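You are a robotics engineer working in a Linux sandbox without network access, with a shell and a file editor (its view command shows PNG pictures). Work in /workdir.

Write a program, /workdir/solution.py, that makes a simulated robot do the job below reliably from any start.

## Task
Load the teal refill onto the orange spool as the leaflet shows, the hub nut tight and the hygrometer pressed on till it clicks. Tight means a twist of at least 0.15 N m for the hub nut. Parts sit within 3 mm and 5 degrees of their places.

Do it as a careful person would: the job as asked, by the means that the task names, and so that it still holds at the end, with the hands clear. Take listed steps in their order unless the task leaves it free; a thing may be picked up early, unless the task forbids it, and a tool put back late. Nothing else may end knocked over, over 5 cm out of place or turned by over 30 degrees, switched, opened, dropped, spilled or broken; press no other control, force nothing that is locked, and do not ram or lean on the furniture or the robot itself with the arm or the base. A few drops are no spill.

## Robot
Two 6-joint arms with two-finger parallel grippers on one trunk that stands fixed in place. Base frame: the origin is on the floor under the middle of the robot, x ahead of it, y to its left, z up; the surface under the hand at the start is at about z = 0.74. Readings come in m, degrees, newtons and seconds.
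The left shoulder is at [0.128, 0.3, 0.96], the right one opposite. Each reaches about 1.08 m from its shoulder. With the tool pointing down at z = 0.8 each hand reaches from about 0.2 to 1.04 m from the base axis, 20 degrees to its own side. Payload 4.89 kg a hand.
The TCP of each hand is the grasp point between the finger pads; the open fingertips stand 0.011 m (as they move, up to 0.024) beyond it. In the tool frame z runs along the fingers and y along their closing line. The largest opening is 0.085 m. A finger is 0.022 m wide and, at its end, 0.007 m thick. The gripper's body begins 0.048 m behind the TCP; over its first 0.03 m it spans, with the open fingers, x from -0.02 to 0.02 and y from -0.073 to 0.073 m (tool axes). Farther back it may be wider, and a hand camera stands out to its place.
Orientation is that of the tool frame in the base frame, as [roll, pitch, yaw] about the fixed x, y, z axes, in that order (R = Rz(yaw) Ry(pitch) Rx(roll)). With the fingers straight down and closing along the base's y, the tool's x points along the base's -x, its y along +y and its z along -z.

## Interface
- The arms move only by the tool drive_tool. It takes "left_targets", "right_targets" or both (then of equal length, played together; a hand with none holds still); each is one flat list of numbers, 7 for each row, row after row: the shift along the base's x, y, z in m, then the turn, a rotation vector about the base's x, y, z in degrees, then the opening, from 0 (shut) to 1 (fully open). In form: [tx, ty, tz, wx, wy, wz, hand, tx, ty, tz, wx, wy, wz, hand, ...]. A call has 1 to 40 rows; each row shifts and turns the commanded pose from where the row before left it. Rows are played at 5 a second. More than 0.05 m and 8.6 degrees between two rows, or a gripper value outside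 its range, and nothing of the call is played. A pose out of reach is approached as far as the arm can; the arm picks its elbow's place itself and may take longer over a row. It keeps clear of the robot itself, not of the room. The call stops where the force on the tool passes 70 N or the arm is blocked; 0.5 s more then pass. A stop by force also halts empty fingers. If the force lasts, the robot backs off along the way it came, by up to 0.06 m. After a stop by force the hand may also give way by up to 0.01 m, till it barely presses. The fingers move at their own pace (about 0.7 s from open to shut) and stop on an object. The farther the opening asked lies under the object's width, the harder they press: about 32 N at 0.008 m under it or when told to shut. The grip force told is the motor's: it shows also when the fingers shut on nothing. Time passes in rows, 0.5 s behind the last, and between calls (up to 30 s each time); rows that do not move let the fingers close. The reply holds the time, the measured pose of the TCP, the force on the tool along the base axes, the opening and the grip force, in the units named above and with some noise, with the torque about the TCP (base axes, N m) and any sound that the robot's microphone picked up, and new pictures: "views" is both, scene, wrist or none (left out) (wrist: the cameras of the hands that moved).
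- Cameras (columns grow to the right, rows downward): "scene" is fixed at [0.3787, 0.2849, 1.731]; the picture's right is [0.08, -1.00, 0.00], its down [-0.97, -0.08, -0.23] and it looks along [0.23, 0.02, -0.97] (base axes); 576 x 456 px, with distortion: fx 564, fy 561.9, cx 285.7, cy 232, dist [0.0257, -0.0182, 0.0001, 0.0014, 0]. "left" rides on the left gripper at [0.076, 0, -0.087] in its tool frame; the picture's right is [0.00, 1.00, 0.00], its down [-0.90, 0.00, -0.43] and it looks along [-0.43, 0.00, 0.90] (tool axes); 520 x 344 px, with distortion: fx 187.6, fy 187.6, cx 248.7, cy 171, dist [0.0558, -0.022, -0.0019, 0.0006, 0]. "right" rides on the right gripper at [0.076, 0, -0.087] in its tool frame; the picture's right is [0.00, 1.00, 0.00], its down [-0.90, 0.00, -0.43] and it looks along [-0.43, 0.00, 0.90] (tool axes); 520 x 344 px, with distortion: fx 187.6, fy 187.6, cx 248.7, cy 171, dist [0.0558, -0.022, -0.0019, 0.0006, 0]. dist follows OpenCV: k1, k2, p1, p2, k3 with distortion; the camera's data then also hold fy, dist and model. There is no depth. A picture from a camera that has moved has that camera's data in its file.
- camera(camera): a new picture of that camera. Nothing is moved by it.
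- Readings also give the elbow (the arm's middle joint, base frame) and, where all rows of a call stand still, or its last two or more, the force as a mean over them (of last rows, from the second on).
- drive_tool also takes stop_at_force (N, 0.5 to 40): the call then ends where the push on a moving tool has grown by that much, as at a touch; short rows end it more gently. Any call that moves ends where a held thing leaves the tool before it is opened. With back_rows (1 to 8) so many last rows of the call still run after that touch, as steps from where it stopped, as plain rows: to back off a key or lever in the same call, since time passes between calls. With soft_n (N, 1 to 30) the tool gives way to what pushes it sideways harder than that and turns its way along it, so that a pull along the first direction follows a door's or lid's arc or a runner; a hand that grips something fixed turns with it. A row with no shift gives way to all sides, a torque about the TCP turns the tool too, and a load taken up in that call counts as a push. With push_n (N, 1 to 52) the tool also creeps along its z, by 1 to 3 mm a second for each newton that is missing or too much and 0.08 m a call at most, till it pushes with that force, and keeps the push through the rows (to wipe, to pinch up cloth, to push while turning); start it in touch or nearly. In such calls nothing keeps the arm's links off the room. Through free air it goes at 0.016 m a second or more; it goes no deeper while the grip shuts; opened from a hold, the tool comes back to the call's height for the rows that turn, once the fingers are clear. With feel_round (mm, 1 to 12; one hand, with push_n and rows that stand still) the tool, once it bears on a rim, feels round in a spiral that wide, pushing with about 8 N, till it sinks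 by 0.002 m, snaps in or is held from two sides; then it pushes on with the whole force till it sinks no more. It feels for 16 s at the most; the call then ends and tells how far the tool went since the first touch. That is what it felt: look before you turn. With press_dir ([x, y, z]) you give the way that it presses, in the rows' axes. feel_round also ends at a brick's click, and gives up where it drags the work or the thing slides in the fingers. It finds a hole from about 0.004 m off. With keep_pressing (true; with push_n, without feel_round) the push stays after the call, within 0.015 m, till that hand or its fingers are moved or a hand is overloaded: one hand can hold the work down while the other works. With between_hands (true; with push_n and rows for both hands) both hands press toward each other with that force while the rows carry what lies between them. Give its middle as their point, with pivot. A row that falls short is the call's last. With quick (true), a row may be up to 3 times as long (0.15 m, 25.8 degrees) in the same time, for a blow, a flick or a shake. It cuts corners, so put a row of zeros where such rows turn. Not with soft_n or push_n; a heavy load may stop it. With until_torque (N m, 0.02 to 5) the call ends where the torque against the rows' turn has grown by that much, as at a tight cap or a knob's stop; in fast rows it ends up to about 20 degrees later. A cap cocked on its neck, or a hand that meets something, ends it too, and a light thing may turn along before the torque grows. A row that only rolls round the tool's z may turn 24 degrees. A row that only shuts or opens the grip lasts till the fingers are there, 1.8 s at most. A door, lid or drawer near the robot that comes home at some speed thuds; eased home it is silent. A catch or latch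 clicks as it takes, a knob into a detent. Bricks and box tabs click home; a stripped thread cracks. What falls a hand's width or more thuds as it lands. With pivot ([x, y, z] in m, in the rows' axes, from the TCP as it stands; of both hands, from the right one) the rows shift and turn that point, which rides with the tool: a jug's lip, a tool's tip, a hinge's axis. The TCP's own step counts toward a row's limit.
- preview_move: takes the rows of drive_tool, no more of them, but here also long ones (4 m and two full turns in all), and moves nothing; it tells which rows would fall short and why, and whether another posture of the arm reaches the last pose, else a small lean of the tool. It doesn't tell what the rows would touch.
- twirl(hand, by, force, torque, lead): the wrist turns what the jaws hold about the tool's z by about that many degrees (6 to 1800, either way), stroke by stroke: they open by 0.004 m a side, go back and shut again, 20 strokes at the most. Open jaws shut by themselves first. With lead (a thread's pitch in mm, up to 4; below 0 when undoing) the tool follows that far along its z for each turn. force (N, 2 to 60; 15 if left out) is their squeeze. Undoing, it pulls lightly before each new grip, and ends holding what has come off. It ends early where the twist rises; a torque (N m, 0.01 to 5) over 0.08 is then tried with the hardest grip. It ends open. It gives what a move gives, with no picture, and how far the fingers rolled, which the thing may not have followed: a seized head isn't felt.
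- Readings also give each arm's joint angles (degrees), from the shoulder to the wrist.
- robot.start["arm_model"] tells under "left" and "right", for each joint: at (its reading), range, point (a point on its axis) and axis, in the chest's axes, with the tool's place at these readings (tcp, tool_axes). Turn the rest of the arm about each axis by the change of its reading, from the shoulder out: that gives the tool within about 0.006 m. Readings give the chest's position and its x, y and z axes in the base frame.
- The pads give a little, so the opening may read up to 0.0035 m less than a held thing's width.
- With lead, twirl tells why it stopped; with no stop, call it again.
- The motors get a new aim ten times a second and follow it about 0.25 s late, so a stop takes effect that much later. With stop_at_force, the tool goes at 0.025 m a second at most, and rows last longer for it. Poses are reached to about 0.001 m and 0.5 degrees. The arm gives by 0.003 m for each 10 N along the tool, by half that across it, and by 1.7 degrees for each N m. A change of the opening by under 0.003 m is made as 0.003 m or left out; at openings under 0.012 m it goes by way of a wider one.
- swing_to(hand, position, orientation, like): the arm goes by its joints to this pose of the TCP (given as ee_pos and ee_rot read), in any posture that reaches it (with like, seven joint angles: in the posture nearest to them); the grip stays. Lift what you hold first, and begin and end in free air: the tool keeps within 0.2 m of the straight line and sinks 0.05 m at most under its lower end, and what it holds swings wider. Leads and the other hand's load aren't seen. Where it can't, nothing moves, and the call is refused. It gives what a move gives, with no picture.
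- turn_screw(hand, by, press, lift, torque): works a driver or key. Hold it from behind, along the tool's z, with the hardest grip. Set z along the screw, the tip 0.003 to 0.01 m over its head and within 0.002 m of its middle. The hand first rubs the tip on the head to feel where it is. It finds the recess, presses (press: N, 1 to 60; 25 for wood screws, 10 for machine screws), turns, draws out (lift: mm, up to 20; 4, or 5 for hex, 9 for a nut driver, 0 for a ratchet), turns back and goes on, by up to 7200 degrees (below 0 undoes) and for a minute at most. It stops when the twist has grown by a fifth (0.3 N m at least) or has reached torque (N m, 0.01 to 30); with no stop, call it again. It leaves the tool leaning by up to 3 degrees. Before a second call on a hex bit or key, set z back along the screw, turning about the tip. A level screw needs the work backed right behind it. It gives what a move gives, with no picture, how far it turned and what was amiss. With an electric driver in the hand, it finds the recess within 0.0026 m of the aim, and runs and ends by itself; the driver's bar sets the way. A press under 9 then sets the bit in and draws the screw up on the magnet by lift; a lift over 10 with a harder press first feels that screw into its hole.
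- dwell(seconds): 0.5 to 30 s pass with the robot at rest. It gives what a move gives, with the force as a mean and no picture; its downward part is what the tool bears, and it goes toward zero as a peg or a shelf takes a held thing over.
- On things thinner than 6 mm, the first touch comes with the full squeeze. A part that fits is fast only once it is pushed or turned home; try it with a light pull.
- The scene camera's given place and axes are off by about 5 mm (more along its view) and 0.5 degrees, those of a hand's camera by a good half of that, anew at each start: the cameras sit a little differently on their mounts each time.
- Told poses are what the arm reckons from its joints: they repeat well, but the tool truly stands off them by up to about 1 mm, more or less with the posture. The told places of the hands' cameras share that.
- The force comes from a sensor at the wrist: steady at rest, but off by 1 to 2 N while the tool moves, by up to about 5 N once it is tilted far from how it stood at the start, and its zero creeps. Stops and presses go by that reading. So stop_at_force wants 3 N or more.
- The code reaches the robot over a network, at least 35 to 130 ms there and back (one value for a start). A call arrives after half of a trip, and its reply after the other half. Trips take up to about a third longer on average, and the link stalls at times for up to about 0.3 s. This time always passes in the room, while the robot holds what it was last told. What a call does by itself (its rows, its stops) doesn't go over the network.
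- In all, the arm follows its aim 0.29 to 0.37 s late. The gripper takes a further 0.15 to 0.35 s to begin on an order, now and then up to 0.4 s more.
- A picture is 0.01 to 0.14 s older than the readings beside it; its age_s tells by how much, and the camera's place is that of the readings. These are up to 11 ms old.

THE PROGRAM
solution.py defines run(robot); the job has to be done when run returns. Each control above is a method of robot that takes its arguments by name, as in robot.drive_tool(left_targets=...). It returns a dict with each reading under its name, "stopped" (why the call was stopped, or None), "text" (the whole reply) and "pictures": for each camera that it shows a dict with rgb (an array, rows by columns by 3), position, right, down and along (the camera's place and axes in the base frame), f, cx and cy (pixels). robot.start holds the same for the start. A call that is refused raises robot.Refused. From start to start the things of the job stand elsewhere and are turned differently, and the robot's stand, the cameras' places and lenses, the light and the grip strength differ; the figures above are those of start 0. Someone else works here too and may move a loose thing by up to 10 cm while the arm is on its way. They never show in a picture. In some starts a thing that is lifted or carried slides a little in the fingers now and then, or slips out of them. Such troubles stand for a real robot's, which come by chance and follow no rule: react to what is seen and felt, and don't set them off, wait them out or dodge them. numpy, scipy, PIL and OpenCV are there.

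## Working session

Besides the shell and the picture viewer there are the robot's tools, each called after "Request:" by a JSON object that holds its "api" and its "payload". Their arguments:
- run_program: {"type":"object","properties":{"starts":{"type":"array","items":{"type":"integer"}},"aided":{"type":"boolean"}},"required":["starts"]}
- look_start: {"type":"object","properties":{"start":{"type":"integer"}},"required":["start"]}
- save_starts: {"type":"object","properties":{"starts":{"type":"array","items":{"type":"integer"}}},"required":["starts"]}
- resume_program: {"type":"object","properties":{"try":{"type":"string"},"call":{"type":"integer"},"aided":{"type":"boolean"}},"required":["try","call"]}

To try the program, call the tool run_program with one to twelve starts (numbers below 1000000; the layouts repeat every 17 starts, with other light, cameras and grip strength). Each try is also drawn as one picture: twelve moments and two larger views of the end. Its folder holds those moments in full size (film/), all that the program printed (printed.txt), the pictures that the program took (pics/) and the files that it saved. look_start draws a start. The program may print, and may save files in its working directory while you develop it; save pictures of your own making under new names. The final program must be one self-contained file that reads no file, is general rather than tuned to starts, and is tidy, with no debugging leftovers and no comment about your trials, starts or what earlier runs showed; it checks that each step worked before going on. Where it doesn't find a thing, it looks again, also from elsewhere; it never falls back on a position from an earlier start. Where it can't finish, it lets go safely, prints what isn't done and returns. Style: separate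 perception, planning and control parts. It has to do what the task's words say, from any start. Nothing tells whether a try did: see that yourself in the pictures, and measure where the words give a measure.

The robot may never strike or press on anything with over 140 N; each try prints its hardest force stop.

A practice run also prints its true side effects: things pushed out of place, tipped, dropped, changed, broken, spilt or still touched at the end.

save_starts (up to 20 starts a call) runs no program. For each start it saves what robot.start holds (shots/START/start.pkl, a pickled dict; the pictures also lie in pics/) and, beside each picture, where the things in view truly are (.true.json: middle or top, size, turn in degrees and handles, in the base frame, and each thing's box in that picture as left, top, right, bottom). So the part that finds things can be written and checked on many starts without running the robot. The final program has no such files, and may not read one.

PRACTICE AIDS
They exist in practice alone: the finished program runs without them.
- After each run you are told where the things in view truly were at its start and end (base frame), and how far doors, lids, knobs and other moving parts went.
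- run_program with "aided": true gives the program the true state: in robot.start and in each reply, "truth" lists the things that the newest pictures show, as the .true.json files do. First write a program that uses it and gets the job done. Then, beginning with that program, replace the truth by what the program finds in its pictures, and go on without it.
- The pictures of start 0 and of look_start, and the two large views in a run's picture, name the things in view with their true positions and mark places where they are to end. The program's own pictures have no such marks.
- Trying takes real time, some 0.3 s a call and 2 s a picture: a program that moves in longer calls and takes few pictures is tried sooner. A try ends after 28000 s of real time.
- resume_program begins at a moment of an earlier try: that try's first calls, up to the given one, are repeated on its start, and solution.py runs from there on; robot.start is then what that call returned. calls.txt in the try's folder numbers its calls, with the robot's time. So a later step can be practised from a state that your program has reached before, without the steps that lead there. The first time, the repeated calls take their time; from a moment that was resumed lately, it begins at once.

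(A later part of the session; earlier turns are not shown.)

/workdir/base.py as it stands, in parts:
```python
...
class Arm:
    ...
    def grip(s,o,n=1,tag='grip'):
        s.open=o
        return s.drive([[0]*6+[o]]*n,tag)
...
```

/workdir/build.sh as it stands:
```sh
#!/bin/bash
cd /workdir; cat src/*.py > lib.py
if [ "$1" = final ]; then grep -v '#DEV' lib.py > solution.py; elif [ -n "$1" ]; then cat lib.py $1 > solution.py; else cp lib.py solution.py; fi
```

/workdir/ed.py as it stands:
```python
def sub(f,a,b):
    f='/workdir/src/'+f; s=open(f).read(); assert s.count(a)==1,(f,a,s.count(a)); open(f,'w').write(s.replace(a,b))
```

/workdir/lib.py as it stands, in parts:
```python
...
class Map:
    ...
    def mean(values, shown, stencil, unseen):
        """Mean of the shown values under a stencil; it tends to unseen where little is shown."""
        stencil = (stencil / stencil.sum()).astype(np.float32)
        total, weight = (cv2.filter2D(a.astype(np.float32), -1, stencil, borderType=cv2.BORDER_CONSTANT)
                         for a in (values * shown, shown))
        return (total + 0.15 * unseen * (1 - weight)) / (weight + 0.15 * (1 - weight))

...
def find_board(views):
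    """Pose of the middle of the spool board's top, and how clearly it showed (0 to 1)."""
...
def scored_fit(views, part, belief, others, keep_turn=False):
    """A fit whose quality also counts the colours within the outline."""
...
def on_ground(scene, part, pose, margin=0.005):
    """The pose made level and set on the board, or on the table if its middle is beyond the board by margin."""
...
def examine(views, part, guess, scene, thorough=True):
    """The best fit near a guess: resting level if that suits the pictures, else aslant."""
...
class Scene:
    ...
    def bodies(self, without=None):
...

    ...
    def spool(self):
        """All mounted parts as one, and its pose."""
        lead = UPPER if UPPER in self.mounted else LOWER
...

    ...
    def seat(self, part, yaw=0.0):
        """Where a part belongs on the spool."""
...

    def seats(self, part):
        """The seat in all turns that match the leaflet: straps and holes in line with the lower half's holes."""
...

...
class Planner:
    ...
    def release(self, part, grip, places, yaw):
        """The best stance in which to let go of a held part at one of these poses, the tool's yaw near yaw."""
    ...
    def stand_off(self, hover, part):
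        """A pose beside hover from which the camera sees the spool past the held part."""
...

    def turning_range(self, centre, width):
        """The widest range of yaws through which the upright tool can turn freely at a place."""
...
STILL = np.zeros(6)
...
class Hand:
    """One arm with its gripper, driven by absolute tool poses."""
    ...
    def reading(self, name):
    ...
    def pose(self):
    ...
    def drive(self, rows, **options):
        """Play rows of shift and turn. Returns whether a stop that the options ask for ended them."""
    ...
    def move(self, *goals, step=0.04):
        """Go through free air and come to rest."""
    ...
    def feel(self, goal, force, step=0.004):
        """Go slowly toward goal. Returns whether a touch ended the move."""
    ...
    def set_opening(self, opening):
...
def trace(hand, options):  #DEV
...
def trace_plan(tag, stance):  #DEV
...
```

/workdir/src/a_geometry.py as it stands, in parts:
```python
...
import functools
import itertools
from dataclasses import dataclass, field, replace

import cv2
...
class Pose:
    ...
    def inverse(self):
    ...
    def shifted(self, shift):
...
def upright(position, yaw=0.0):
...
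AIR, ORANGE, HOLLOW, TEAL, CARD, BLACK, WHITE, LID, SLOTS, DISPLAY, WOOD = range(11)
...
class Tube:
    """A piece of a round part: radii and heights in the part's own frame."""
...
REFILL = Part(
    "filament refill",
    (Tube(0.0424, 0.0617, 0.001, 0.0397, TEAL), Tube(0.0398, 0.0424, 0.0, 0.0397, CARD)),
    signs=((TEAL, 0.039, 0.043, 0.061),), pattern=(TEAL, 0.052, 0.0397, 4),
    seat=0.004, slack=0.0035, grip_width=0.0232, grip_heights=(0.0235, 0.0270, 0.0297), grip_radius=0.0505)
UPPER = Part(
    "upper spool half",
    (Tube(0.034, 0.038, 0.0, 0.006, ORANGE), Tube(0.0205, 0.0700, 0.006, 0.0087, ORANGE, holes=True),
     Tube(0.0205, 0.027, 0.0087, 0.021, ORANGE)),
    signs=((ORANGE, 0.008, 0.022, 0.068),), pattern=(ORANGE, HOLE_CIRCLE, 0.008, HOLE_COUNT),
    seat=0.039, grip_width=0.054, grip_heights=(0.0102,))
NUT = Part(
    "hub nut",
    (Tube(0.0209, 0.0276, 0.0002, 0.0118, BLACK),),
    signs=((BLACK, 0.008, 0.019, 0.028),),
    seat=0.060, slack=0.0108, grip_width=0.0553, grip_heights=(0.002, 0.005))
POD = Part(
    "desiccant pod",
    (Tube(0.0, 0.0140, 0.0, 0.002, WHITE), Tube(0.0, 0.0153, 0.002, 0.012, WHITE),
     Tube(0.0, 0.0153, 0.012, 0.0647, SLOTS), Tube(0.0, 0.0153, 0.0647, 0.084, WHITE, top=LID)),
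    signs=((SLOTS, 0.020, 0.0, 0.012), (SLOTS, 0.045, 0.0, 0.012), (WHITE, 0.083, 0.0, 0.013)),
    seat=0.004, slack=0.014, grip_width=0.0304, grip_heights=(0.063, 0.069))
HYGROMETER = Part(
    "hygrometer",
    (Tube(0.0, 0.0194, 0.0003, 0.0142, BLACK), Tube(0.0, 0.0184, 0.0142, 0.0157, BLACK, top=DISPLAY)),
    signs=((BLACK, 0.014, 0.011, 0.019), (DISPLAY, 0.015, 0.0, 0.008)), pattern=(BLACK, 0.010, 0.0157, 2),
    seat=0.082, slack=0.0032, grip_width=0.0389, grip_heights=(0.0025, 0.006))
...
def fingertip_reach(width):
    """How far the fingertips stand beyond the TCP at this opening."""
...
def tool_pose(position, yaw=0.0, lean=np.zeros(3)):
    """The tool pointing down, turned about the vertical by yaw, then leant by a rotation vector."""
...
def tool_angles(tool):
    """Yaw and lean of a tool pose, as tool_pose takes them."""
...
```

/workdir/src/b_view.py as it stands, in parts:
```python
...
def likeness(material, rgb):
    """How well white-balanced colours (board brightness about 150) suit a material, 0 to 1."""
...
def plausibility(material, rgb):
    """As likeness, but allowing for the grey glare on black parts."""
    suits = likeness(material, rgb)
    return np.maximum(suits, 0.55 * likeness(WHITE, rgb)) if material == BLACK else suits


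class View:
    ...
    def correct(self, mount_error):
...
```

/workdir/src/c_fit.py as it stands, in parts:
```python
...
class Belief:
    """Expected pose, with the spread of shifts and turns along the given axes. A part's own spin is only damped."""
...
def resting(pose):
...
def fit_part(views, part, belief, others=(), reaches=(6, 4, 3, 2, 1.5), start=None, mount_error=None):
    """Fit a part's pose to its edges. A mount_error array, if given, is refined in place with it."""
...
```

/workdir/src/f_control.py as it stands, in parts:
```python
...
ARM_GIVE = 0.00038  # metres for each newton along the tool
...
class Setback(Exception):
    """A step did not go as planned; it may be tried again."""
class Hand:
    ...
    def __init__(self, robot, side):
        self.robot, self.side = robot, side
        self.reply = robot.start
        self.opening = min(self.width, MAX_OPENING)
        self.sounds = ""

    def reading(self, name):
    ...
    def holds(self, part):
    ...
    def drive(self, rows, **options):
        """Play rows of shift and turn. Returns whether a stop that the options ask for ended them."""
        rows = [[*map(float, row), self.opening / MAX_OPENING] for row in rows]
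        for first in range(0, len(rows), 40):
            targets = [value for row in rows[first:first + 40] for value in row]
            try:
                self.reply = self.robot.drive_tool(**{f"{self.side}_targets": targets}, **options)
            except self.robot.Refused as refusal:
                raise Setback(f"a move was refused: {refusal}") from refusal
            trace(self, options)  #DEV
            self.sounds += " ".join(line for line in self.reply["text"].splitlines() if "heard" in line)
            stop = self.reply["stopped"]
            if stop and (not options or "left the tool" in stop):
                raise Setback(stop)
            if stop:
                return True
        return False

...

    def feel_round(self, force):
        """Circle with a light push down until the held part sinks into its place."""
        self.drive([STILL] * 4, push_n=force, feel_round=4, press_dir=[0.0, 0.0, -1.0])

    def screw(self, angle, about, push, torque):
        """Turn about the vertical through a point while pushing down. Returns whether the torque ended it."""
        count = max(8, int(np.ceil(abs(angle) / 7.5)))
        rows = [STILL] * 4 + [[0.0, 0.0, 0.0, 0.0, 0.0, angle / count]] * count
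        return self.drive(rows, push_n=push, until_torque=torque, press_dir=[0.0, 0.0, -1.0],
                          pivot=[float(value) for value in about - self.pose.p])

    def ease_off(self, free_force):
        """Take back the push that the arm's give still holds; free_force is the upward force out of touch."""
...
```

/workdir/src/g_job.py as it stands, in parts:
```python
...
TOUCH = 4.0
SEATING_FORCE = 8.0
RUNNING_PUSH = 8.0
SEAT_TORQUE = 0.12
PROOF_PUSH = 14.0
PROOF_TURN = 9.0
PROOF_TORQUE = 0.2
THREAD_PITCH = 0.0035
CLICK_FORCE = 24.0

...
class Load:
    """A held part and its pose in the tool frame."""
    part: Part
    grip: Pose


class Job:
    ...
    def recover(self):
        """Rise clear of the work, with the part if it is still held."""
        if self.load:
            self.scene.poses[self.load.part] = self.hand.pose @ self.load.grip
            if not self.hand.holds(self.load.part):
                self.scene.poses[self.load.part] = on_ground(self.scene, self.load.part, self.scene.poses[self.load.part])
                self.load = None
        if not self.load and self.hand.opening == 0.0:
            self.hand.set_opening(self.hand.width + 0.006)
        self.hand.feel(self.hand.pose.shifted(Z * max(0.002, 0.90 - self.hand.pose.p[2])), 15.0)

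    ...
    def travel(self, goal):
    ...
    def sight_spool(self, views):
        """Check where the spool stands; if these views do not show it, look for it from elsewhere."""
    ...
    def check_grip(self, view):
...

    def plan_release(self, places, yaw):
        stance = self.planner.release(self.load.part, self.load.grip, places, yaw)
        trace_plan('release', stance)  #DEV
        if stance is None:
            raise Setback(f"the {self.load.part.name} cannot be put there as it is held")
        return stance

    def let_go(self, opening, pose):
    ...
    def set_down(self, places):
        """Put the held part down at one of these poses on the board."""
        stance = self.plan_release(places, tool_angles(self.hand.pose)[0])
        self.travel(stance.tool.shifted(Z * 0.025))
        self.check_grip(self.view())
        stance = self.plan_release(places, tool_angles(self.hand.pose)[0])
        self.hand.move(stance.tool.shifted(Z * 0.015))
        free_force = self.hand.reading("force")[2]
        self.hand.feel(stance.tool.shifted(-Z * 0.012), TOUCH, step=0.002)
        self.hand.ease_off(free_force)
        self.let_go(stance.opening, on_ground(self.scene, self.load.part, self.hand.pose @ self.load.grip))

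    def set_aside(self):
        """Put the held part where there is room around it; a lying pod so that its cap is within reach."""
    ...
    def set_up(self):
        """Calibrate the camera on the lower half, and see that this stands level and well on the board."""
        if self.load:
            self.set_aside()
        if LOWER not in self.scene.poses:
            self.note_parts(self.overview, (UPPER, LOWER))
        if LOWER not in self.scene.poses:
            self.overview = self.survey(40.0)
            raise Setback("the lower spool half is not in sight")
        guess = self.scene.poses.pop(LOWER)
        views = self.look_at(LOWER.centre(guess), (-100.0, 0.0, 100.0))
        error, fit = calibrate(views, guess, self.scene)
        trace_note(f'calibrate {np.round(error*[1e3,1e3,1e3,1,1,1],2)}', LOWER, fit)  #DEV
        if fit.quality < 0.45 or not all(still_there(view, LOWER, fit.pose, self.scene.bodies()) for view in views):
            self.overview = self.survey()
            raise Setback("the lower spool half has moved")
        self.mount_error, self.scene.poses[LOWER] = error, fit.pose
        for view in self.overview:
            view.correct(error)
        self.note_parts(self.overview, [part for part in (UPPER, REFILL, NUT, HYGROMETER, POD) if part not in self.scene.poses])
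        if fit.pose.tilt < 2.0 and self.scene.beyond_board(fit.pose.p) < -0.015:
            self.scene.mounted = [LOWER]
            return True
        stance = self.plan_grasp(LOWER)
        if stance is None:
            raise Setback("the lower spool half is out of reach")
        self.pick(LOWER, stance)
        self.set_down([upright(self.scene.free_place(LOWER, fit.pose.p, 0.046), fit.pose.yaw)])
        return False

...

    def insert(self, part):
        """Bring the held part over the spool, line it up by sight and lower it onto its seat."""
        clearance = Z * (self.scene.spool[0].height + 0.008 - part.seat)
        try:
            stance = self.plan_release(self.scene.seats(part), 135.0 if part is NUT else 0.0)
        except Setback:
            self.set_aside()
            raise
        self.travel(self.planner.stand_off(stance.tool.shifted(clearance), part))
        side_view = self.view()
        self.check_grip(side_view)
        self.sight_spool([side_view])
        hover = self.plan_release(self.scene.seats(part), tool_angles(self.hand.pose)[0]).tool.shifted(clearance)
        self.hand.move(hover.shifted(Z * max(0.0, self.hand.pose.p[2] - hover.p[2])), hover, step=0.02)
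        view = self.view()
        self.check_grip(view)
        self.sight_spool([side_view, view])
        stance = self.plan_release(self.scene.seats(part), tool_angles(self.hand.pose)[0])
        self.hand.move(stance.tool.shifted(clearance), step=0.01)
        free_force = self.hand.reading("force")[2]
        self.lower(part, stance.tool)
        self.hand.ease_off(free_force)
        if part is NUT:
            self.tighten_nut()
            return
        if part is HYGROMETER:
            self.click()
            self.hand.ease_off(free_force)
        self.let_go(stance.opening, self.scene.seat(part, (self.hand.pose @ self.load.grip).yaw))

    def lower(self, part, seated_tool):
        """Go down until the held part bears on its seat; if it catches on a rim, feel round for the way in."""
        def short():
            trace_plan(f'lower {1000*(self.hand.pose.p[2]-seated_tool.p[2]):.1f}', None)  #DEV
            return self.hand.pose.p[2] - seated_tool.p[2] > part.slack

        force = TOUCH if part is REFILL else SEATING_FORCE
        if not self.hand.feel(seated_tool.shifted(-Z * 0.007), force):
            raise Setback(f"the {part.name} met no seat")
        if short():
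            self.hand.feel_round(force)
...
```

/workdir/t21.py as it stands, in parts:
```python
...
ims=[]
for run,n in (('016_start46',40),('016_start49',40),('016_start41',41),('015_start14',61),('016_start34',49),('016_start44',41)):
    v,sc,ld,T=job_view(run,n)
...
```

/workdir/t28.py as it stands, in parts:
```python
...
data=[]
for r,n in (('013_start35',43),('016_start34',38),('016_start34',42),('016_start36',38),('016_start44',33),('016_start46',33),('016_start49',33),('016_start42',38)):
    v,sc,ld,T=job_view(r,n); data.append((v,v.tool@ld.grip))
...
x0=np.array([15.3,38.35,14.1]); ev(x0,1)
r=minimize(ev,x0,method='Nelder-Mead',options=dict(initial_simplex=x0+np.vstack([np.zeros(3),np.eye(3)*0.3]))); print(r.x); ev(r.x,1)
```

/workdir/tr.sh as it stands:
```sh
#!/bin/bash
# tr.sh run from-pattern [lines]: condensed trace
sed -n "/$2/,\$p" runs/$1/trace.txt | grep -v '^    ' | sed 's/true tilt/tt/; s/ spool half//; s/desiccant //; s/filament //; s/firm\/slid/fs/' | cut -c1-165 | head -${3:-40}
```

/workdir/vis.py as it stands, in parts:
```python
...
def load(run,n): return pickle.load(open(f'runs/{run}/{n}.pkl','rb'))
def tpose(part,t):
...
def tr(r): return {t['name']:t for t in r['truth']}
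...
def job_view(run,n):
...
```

```bash
cd /workdir; grep -B9 -A3 "until_torque': 0.4" runs/016_start36/trace.txt | cut -c1-175; tail -3 runs/016_start36/calls.txt | cut -c1-200; cat > ex.py <<'E'


def run(robot):
    h = Hand(robot, "left")
    place = np.array([0.4985, 0.289, 0.809 + 0.0025 + fingertip_reach(NUT.grip_width)])
    h.opening = 0.072
    h.move(tool_pose(place + Z * 0.08, 0))
    h.feel(tool_pose(place, 0), 4.0)
    h.set_opening(0.0)
    print('grip', h.reading('force'), h.reading('ft_torque'), h.width)
    h.drive([[0, 0, -0.0045, 0, 0, 0]] + [STILL] * 3)
    for i in range(22):
        h.drive([[0, 0, 0, 0, 0, 1.0], STILL, STILL])
        print(i, round(tool_angles(h.pose)[0], 1), h.reading('force')[2], h.reading('ft_torque')[2])
    h.set_opening(0.072)
E
./build.sh ex.py
```

```text
stroke -269 False T0.03 z 0.4 0.4 
    296.4 l [0.4966, 0.2877, 0.8309] y-135 l0.1 F [-0.4, 0.0, 0.4] T 0.01 w 0.072 0.0 
    304.4 l [0.4968, 0.2876, 0.8304] y135 l0.4 F [0.1, 0.2, 0.4] T 0.0 w 0.072 0.2 
    306.6 l [0.4968, 0.2875, 0.8305] y135 l0.4 F [0.1, 0.2, 0.7] T 0.0 w 0.0552 30.5 
    311.1 l [0.4957, 0.2875, 0.8296] y38 l0.6 F [-0.2, -0.2, 1.4] T -0.12 w 0.0552 30.6 {'push_n': 8.0, 'until_torque': 0.12} stopped in row 20 (left hand): the torque grew by
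stroke -98 True T-0.12 z -0.5 0.0 
    312.8 l [0.4957, 0.2875, 0.8296] y38 l0.6 F [-0.2, 0.0, 0.4] T 0.01 w 0.072 0.0 
    316.6 l [0.4974, 0.2884, 0.8316] y135 l0.2 F [-0.6, 0.2, 0.5] T -0.01 w 0.072 0.0 
    318.8 l [0.4974, 0.2884, 0.8318] y135 l0.2 F [-0.5, -0.1, 0.1] T -0.01 w 0.0552 30.3 
    323.1 l [0.4981, 0.289, 0.8291] y127 l0.4 F [-0.9, 1.7, 12.8] T 0.2 w 0.0552 30.5 {'push_n': 14.0, 'until_torque': 0.4}
    324.0 l [0.497, 0.2889, 0.8289] y126 l0.4 F [1.2, -0.6, 0.7] T 0.0 w 0.0552 30.3 
stroke -9 False T0.2 z -2.9 0.0 
    325.5 l [0.4971, 0.2888, 0.8289] y126 l0.3 F [0.0, 0.0, 0.9] T 0.0 w 0.0713 0.0 
163 425.1 s drive_tool
164 425.1 s camera
165 428.7 s drive_tool
```

Request:
{"api": "resume_program", "payload": {"try": "016_start36", "call": 165, "aided": true}}

```text
start 36: the program ran to its end; ended at 470 s after 27 calls; force stops 0; side effects: none; picture: runs/017_start36/film.png
truly, at the start (base frame, m): lower spool half middle [0.459, 0.259, 0.784], turned -106.0 degrees; filament refill middle [0.473, 0.454, 0.769], turned 114.0 degrees; upper spool half middle [0.677, 0.482, 0.759], turned -90.0 degrees; desiccant pod middle [0.575, 0.222, 0.791], turned 3.0 degrees; hub nut middle [0.675, 0.348, 0.755], turned -90.0 degrees; hygrometer middle [0.688, 0.161, 0.756], turned 97.0 degrees; extruder driver middle [0.578, 0.024, 0.766], turned -90.0 degrees; axis driver middle [0.52, 0.024, 0.766], turned 90.0 degrees; axis driver middle [0.578, 0.08, 0.766], turned 90.0 degrees; extruder driver middle [0.52, 0.08, 0.766], turned -90.0 degrees; axis driver middle [0.636, 0.024, 0.766], turned -90.0 degrees; axis driver middle [0.636, 0.08, 0.766], turned -90.0 degrees; control board middle [0.526, -0.152, 0.776],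 turned -90.0 degrees; electronics board middle [0.568, -0.152, 0.749], turned -90.0 degrees; fan bridge middle [0.65, -0.152, 0.755], turned -90.0 degrees; control board leaflet middle [0.802, -0.152, 0.873], turned -90.0 degrees
truly, at the end (base frame, m): lower spool half middle [0.5, 0.288, 0.784], turned -111.0 degrees; filament refill middle [0.5, 0.288, 0.773], turned 106.0 degrees; upper spool half middle [0.5, 0.288, 0.798], turned -36.0 degrees; desiccant pod middle [0.5, 0.288, 0.795], turned 10.0 degrees; hub nut middle [0.5, 0.288, 0.815], turned -119.0 degrees; hygrometer middle [0.5, 0.288, 0.839], turned 148.0 degrees; spool board middle [0.603, 0.37, 0.744], turned -90.0 degrees; extruder driver middle [0.52, 0.08, 0.766], turned -90.0 degrees; axis driver middle [0.578, 0.08, 0.766], turned 90.0 degrees; axis driver middle [0.636, 0.08, 0.766], turned -90.0 degrees; axis driver middle [0.52, 0.024, 0.766], turned 90.0 degrees; extruder driver middle [0.578, 0.024, 0.766], turned -90.0 degrees; axis driver middle [0.636, 0.024, 0.766], turned -90.0 degrees; computer module middle [0.51, -0.324, 0.765], turned -90.0 degrees; blade fuse middle [0.57, -0.302, 0.761], turned -90.0 degrees; spool leaflet middle [0.872, 0.37, 0.873], turned -90.0 degrees
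grip [-0.5  0.   0.9] [ 0.01 -0.05  0.02] 0.0552
0 0.3 12.8 -0.17
1 1.4 11.1 -0.21
2 2.5 11.0 -0.19
3 3.4 11.0 -0.14
4 4.3 10.9 -0.14
5 5.7 11.4 -0.07
6 6.6 10.6 -0.03
7 7.6 10.9 -0.02
8 8.6 10.5 -0.03
9 9.6 11.0 -0.03
10 10.5 10.5 -0.03
11 11.8 11.1 -0.02
12 12.7 10.7 -0.03
13 13.7 10.5 -0.02
14 14.6 10.6 0.0
15 15.6 11.4 -0.03
16 16.6 10.4 -0.03
17 17.5 10.7 -0.02
18 18.5 10.6 -0.04
19 19.7 10.6 -0.02
20 20.7 10.2 -0.02
21 21.6 10.9 -0.03
```

```bash
cd /workdir
cat > t22.py <<'E'
from vis import *
import re,sys
from scipy.optimize import minimize
part={'r':REFILL,'u':UPPER}[sys.argv[1]]
data=[]
for run in ('016_start44','016_start46','016_start49','016_start42'):
    for line in open(f'runs/{run}/trace.txt'):
        m=re.match(r'\[(\d+)\] (locate|seated) '+part.name+r'.*yaw (-?\d+) .*\| ERR',line)
        if not m: continue
        n=int(m[1]); vs=[job_view(run,k) for k in (n-1,n)]; T=vs[1][3]; sc=vs[1][1]
        if T[part.name]['tilt']: continue
        c=T[part.name]['centre']; z=0.749+(part.seat if m[2]=='seated' else 0)
        data.append(([a[0] for a in vs],resting(upright([c[0],c[1],z],float(m[3]))),sc.bodies(part)))
def ev(tubes,pr=False):
    p=replace(part,tubes=tubes); q=[fit_part(v,p,b,o,(3,1.5)) for v,b,o in data]
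    if pr: print(np.round([f.quality for f in q],2),[round(1000*(fit_part(v,p,Belief(b.pose,(.003,.003,.004),(3,3,3)),o).pose.p-b.pose.p)[2],1).item() for v,b,o in data])
    return np.mean([f.quality for f in q])
print(ev(part.tubes,True))
if part is REFILL:
    def mk(x): x=np.array(x)/1000; return (Tube(x[1],x[2],x[3],x[4],TEAL),Tube(x[0],x[1],0,x[5],CARD))
    x0=np.array([39.8,42.4,61.7,1,39.7,39.7])
else:
    def mk(x): x=np.array(x)/1000; return (Tube(0.034,0.038,0,x[0],ORANGE),Tube(x[1],x[2],x[0],x[3],ORANGE,holes=True),Tube(x[1],x[4],x[3],x[5],ORANGE))
    x0=np.array([6,20.5,70,8.7,27,21])
r=minimize(lambda x:-ev(mk(x)),x0,method='Nelder-Mead',options=dict(maxfev=130,initial_simplex=x0+np.vstack([np.zeros(6),np.eye(6)*0.6])))
print(np.round(r.x,2),ev(mk(r.x),True))
E
export OMP_NUM_THREADS=1; python t22.py r > v/a.txt 2>&1 & python t22.py u > v/b.txt 2>&1; wait; cat v/a.txt v/b.txt
```

```text
[0.59 0.68 0.62 0.63 0.64 0.65 0.62 0.66] [1.5, 1.5, 1.1, 1.4, 1.3, 1.5, 1.1, 1.4]
0.6355076054160531
[0.66 0.75 0.67 0.7  0.7  0.74 0.68 0.77] [0.3, 0.1, -0.0, 0.0, 0.1, 0.1, -0.0, 0.2]
[40.29 42.99 62.29  0.17 39.36 39.33] 0.7076269416305833
[0.85 0.77 0.8  0.76 0.81 0.8  0.8  0.85] [1.2, 0.6, 0.9, 0.1, 1.4, 0.5, 1.9, 0.1]
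0.8058717762986751
[0.91 0.78 0.86 0.76 0.88 0.81 0.79 0.84] [0.4, -0.2, 0.1, -0.6, 0.8, -0.3, 0.8, -0.7]
[ 7.94 19.58 70.1   9.23 27.46 20.47] 0.829288487897446
```

```bash
cd /workdir; cat > e1.py <<'E'
from ed import sub
sub('a_geometry.py','(Tube(0.0424, 0.0617, 0.001, 0.0397, TEAL), Tube(0.0398, 0.0424, 0.0, 0.0397, CARD)),','(Tube(0.0429, 0.0623, 0.0003, 0.0395, TEAL), Tube(0.0402, 0.0429, 0.0, 0.0395, CARD)),')
sub('a_geometry.py','pattern=(TEAL, 0.052, 0.0397, 4)','pattern=(TEAL, 0.052, 0.0395, 4)')
sub('a_geometry.py','grip_radius=0.0505','grip_radius=0.0510')
sub('b_view.py','''    """As likeness, but allowing for the grey glare on black parts."""
    suits = likeness(material, rgb)
    return np.maximum(suits, 0.55 * likeness(WHITE, rgb)) if material == BLACK else suits''','''    """As likeness, but allowing for grey glare on black parts and for shade on the display."""
    suits = likeness(material, rgb)
    if material == BLACK:
        return np.maximum(suits, 0.55 * likeness(WHITE, rgb))
    return np.maximum(suits, 0.8 * likeness(DISPLAY, 1.7 * rgb)) if material == DISPLAY else suits''')
# control
sub('f_control.py','''        self.sounds = ""
''','''        self.clicks = 0
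''')
sub('f_control.py','''            self.sounds += " ".join(line for line in self.reply["text"].splitlines() if "heard" in line)
''','''            self.clicks += bool(re.search(r"heard:.*(snap|click)", self.reply["text"]))
''')
sub('a_geometry.py','import itertools\n','import itertools\nimport re\n')
sub('f_control.py','''        return self.drive(rows, push_n=push, until_torque=torque, press_dir=[0.0, 0.0, -1.0],
                          pivot=[float(value) for value in about - self.pose.p])
''','''        stopped = self.drive(rows, push_n=push, until_torque=torque, press_dir=[0.0, 0.0, -1.0],
                             pivot=[float(value) for value in about - self.pose.p])
        if stopped and "torque" not in self.reply["stopped"]:
            raise Setback(self.reply["stopped"])
        return stopped
''')
# job
sub('g_job.py','''        if self.load:
            self.scene.poses[self.load.part] = self.hand.pose @ self.load.grip
            if not self.hand.holds(self.load.part):
                self.scene.poses[self.load.part] = on_ground(self.scene, self.load.part, self.scene.poses[self.load.part])
                self.load = None
''','''        if self.load and not self.hand.holds(self.load.part):
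            self.scene.poses[self.load.part] = on_ground(self.scene, self.load.part, self.hand.pose @ self.load.grip)
            self.load = None
''')
sub('g_job.py','''    """A held part and its pose in the tool frame."""
    part: Part
    grip: Pose
''','''    """A held part, its pose in the tool frame, and how often it missed its seat in this grip."""
    part: Part
    grip: Pose
    misses: int = 0
''')
sub('g_job.py','''        for view in self.overview:
            view.correct(error)
''','''        for view in self.overview:
            view.correct(error)
        self.scene.board = find_board(self.overview)[0] or self.scene.board
''')
s=open('src/g_job.py').read()
a=s.index('    def insert(self'); b=s.index('def run(robot)')
s=s[:a]+'''    def insert(self, part):
        """Bring the held part over the spool, line it up by sight and lower it onto its seat."""
        clearance = Z * (self.scene.spool[0].height + 0.008 - part.seat)
        yaw = 135.0 if part is NUT else 0.0
        stance = self.planner.release(part, self.load.grip, self.scene.seats(part), yaw)
        if stance is None or self.load.misses > 1:
            self.set_aside()
            return
        self.travel(self.planner.stand_off(stance.tool.shifted(clearance), part))
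        side_view = self.view()
        self.check_grip(side_view)
        self.sight_spool([side_view])
        hover = self.plan_release(self.scene.seats(part)).tool.shifted(clearance)
        self.hand.move(hover.shifted(Z * max(0.0, self.hand.pose.p[2] - hover.p[2])), hover, step=0.02)
        view = self.view()
        self.check_grip(view)
        self.sight_spool([side_view, view])
        stance = self.plan_release(self.scene.seats(part))
        self.hand.move(stance.tool.shifted(clearance), step=0.01)
        free_force = self.hand.reading("force")[2]
        self.lower(part, stance.tool)
        self.hand.ease_off(free_force)
        if part is NUT:
            self.tighten_nut()
        else:
            self.let_go(stance.opening, self.scene.seat(part, (self.hand.pose @ self.load.grip).yaw))

    def lower(self, part, seated_tool):
        """Go down until the held part bears on its seat; if it catches on a rim, feel round for the way in."""
        def clicked():
            return part is HYGROMETER and self.hand.clicks > clicks

        def short():
            trace_plan(f'lower {1000*(self.hand.pose.p[2]-seated_tool.p[2]):.1f}', None)  #DEV
            return self.hand.pose.p[2] - seated_tool.p[2] > part.slack and not clicked()

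        clicks, force = self.hand.clicks, TOUCH if part is REFILL else SEATING_FORCE
        step = 0.002 if part in (NUT, HYGROMETER) else 0.004
        touched = self.hand.feel(seated_tool.shifted(-Z * 0.007), force, step)
        if touched and short():
            self.hand.feel_round(force)
        if not (touched or clicked()) or short():
            self.load.misses += 1
            raise Setback(f"the {part.name} did not find its seat")
        if part is HYGROMETER and (clicked() or self.hand.press(CLICK_FORCE)):
            self.fastened.add(HYGROMETER)

    def tighten_nut(self):
        """Screw the nut down in strokes. Once it resists, short firm turns with a fresh grip prove it tight."""
        resisted, proofs = False, []
        for _ in range(14):
            if resisted:
                proofs.append(self.turn_nut(-PROOF_TURN, PROOF_PUSH, PROOF_TORQUE))
                if max(proofs) > (AMPLY_TIGHT if len(proofs) < 3 else TIGHT):
                    self.fastened.add(NUT)
                    break
                resisted = proofs[-1] > SEAT_TORQUE
            elif self.turn_nut(-360.0, RUNNING_PUSH, SEAT_TORQUE) >= SEAT_TORQUE:
                resisted = self.scene.poses[NUT].p[2] - self.scene.seat(NUT).p[2] < COCKED_HEIGHT
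                if not resisted:
                    self.turn_nut(360.0, RUNNING_PUSH, PROOF_TORQUE)
        self.hand.feel(self.hand.pose.shifted(Z * 0.03), 10.0)

    def take_nut(self, angle):
        """Close the upright hand on the nut where it sits on the hub, with the most room for a turn by angle."""
        place = self.scene.poses[NUT].p + Z * (0.0025 + fingertip_reach(NUT.grip_width))
        self.hand.opening = NUT_CLEAR
        tool = tool_pose(place, self.planner.turning_range(place, NUT_CLEAR)[int(angle < 0)])
        if np.linalg.norm(self.hand.pose.p - place) < 0.015:
            self.hand.move(tool)
        else:
            self.travel(tool.shifted(Z * 0.025))
            self.hand.feel(tool, TOUCH)
        self.hand.set_opening(0.0)
        if not self.hand.holds(NUT):
            raise Setback("the fingers did not close on the hub nut")
        self.load = Load(NUT, self.hand.pose.inverse() @ self.scene.poses.pop(NUT))

    def turn_nut(self, angle, push, torque):
        """One stroke, as far as there is room, ending with open fingers. Returns the twist, torque at the most."""
        if not self.load:
            self.take_nut(angle)
        start, free_force, free_torque = self.hand.pose, self.hand.reading("force")[2], self.hand.reading("ft_torque")[2]
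        nut, (yaw, lean) = start @ self.load.grip, tool_angles(start)
        low, high = self.planner.turning_range(start.p, NUT.grip_width)
        if np.linalg.norm(lean) > 4:
            low = max(low, yaw - 60.0)
        try:
            stopped = self.hand.screw(np.clip(yaw + angle, min(low, yaw), max(high, yaw)) - yaw, nut.p, push, torque)
            twist = torque if stopped else self.hand.reading("ft_torque")[2] - free_torque
            self.hand.ease_off(free_force)
        finally:
            x, y, by_hand = (self.hand.pose @ self.load.grip).p
            by_thread = nut.p[2] + THREAD_PITCH * (tool_angles(self.hand.pose)[0] - yaw) / 360
            height = self.scene.seat(NUT).p[2]
            height += np.clip(max(by_hand, by_thread) - height, 0.0, NUT.slack)
            self.load, self.scene.poses[NUT] = None, upright([x, y, height])
        trace_plan(f'stroke {tool_angles(self.hand.pose)[0] - yaw:.0f} {stopped} T{twist:.2f} z {1000*(by_hand-self.scene.seat(NUT).p[2]):.1f} {1000*(height-self.scene.seat(NUT).p[2]):.1f}', None)  #DEV
        self.hand.set_opening(NUT_CLEAR)
        return twist

    def press_hygrometer(self):
        """Press the hygrometer home with the shut fingertips."""
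        top = self.scene.poses[HYGROMETER].p + Z * (HYGROMETER.height + fingertip_reach(0.0))
        self.hand.set_opening(0.0)
        self.travel(tool_pose(top + Z * 0.012))
        clicks = self.hand.clicks
        if not self.hand.feel(tool_pose(top - Z * 0.005), TOUCH, step=0.002):
            raise Setback("the fingertips missed the hygrometer")
        if self.hand.clicks > clicks or self.hand.press(1.4 * CLICK_FORCE):
            self.fastened.add(HYGROMETER)
        self.hand.move(tool_pose(top + Z * 0.03), step=0.01)


'''+s[b:]
open('src/g_job.py','w').write(s)
sub('f_control.py','''    def feel_round(self''','''    def press(self, force):
        """Push straight down with up to this force. Returns whether a click was heard."""
        clicks = self.clicks
        self.feel(self.pose.shifted(-Z * (force * ARM_GIVE + 0.004)), force, step=0.001)
        return self.clicks > clicks

    def feel_round(self''')
sub('g_job.py','''PROOF_TORQUE = 0.2
THREAD_PITCH = 0.0035
''','''PROOF_TORQUE = 0.4
AMPLY_TIGHT = 0.26
TIGHT = 0.18
THREAD_PITCH = 0.0035
COCKED_HEIGHT = 0.0045
NUT_CLEAR = NUT.grip_width + 0.016
''')
sub('g_job.py','''    def plan_release(self, places, yaw):
        stance = self.planner.release(self.load.part, self.load.grip, places, yaw)''','''    def plan_release(self, places):
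        stance = self.planner.release(self.load.part, self.load.grip, places, tool_angles(self.hand.pose)[0])''')
s=open('src/g_job.py').read().replace('self.plan_release(places, tool_angles(self.hand.pose)[0])','self.plan_release(places)'); open('src/g_job.py','w').write(s)
E
python e1.py; ./build.sh; grep -h -B3 -A1 snap runs/016_start49/trace.txt | cut -c1-170; grep -B14 snap runs/016_start49/trace.txt | head -11 | cut -c1-170; cat > t29.py <<'E'
from vis import *
vs=[job_view('016_start50',n) for n in (30,31)]; sc=vs[0][1]; T=vs[0][3]; print(sc.board.p,sc.board.yaw,T['spool board'])
g=tpose(POD,T[POD.name])
for dz in (0,-0.009): 
    f=scored_fit([a[0] for a in vs],POD,resting(g.shifted(Z*dz)),sc.bodies(POD)); print(f.quality,f.pose.p)
f=examine([a[0] for a in vs],POD,g,sc); print(f.quality,f.pose.p)
for r in ('016_start50','016_start34','016_start42','016_start46'):
    err=job_view(r,12)[0]; e=pickle.load(open(f'runs/{r}/view012.pkl','rb'))['error']
    o=[job_view(r,n)[0] for n in (2,3,4,5)]; b0=find_board(o)[0]
    for v in o: v.correct(e)
    b=find_board(o)[0]; print(b0.p,b0.yaw,b.p,b.yaw,job_view(r,12)[3]['spool board']['centre'])
E
python t29.py
```

```text
    387.9 l [0.5639, 0.2844, 0.9264] y25 l0.2 F [0.4, -0.5, 0.5] T -0.01 w 0.0 19.7 
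    390.2 l [0.5384, 0.2708, 0.8858] y0 l0.1 F [0.4, 0.2, 0.3] T -0.01 w 0.0 19.2 
    392.6 l [0.5384, 0.2716, 0.8717] y0 l0.1 F [0.4, -0.1, 2.0] T 0.0 w 0.0 16.1 {'stop_at_force': 4.0} TOUCH
    395.5 l [0.5387, 0.2719, 0.8706] y0 l0.1 F [0.1, -0.3, 2.1] T 0.0 w 0.0 15.8 {'stop_at_force': 20.0} heard: snap TOUCH
    397.3 l [0.538, 0.2712, 0.9024] y-0 l0.1 F [0.2, -0.1, 0.0] T 0.0 w 0.0 19.9 
lower 4.0 
    370.3 l [0.5376, 0.2712, 0.8568] y-2 l2.5 F [-3.3, 0.9, 8.6] T -0.01 w 0.0387 25.5 {'push_n': 8.0, 'feel_round': 4} the left tool went since the first touch: [0.0006,
lower 3.2 
    371.2 l [0.5375, 0.2712, 0.8571] y-1 l2.6 F [-0.3, 0.2, 1.3] T 0.01 w 0.0387 25.6 
    374.5 l [0.5387, 0.2712, 0.8514] y-2 l2.8 F [-2.8, 0.2, 16.1] T 0.0 w 0.0387 25.8 {'stop_at_force': 20.0}
    375.4 l [0.5382, 0.2711, 0.8515] y-1 l2.7 F [0.5, 0.0, 2.7] T 0.0 w 0.0387 25.4 
    376.8 l [0.5379, 0.2708, 0.8506] y-1 l2.7 F [0.1, 0.1, 0.3] T 0.01 w 0.0588 0.0 
    379.1 l [0.5377, 0.2708, 0.8808] y-1 l2.7 F [0.2, 0.0, 0.1] T 0.01 w 0.0588 0.0 {'stop_at_force': 10.0}
    381.8 l [0.5638, 0.2591, 0.9265] y-25 l0.1 F [0.4, -0.1, 0.1] T 0.0 w 0.0849 0.0 
    384.8 l [0.5639, 0.2843, 0.9264] y25 l0.2 F [0.5, -0.4, 0.4] T -0.01 w 0.0849 0.1 
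[43] seated hygrometer q0.77 n159 c[0.5381 0.2713 0.8406] tilt 0.0 yaw -61 vs exp [ 0.1 -1.4  1.8] 0.0 | ERR [1.1 0.3 0.6] true tilt 0 yaw -61.0
[0.651 0.373 0.749] 0.0 {'name': 'spool board', 'centre': [0.653, 0.37, 0.744], 'size': [0.41, 0.3, 0.009], 'yaw': -90.0, 'tilt': 0, 'foot_top_z': [0.74, 0.749]}
0.677669227686368 [0.7067264  0.16683656 0.7489688 ]
0.37835358329606905 [0.70894202 0.16712099 0.74001297]
0.677669227686368 [0.7067264  0.16683656 0.7489688 ]
[0.651 0.373 0.749] 0.0 [0.654 0.37  0.749] 0.0 [0.653, 0.37, 0.744]
[0.651 0.367 0.749] 0.0 [0.651 0.37  0.749] 0.0 [0.653, 0.37, 0.744]
[0.654 0.367 0.749] -1.0 [0.654 0.367 0.749] -1.0 [0.655, 0.367, 0.744]
[0.75  0.364 0.749] 0.0 [0.756 0.37  0.749] 0.0 [0.755, 0.369, 0.744]
```

```bash
cd /workdir && ls && wc -l src/*.py && cat build.sh && cat tr.sh
```

```text
base.py
build.sh
dev.py
e1.py
ed.py
ex.py
last.sh
lib.py
pics
runs
shots
solution.py
src
start0
t1.py
t10.py
t11.py
t12.py
t13.py
t14.py
t15.py
t16.py
t17.py
t18.py
t19.py
t2.py
t20.py
t21.py
t22.py
t23.py
t24.py
t25.py
t26.py
t27.py
t28.py
t29.py
t3.py
t4.py
t5.py
t6.py
t7.py
t8.py
t9.py
tr.sh
v
vis.py
  273 src/a_geometry.py
  142 src/b_view.py
  230 src/c_fit.py
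  322 src/d_find.py
  283 src/e_plan.py
  103 src/f_control.py
  433 src/g_job.py
   33 src/z_dev.py
 1819 total
#!/bin/bash
cd /workdir; cat src/*.py > lib.py
if [ "$1" = final ]; then grep -v '#DEV' lib.py > solution.py; elif [ -n "$1" ]; then cat lib.py $1 > solution.py; else cp lib.py solution.py; fi
#!/bin/bash
# tr.sh run from-pattern [lines]: condensed trace
sed -n "/$2/,\$p" runs/$1/trace.txt | grep -v '^    ' | sed 's/true tilt/tt/; s/ spool half//; s/desiccant //; s/filament //; s/firm\/slid/fs/' | cut -c1-165 | head -${3:-40}
```

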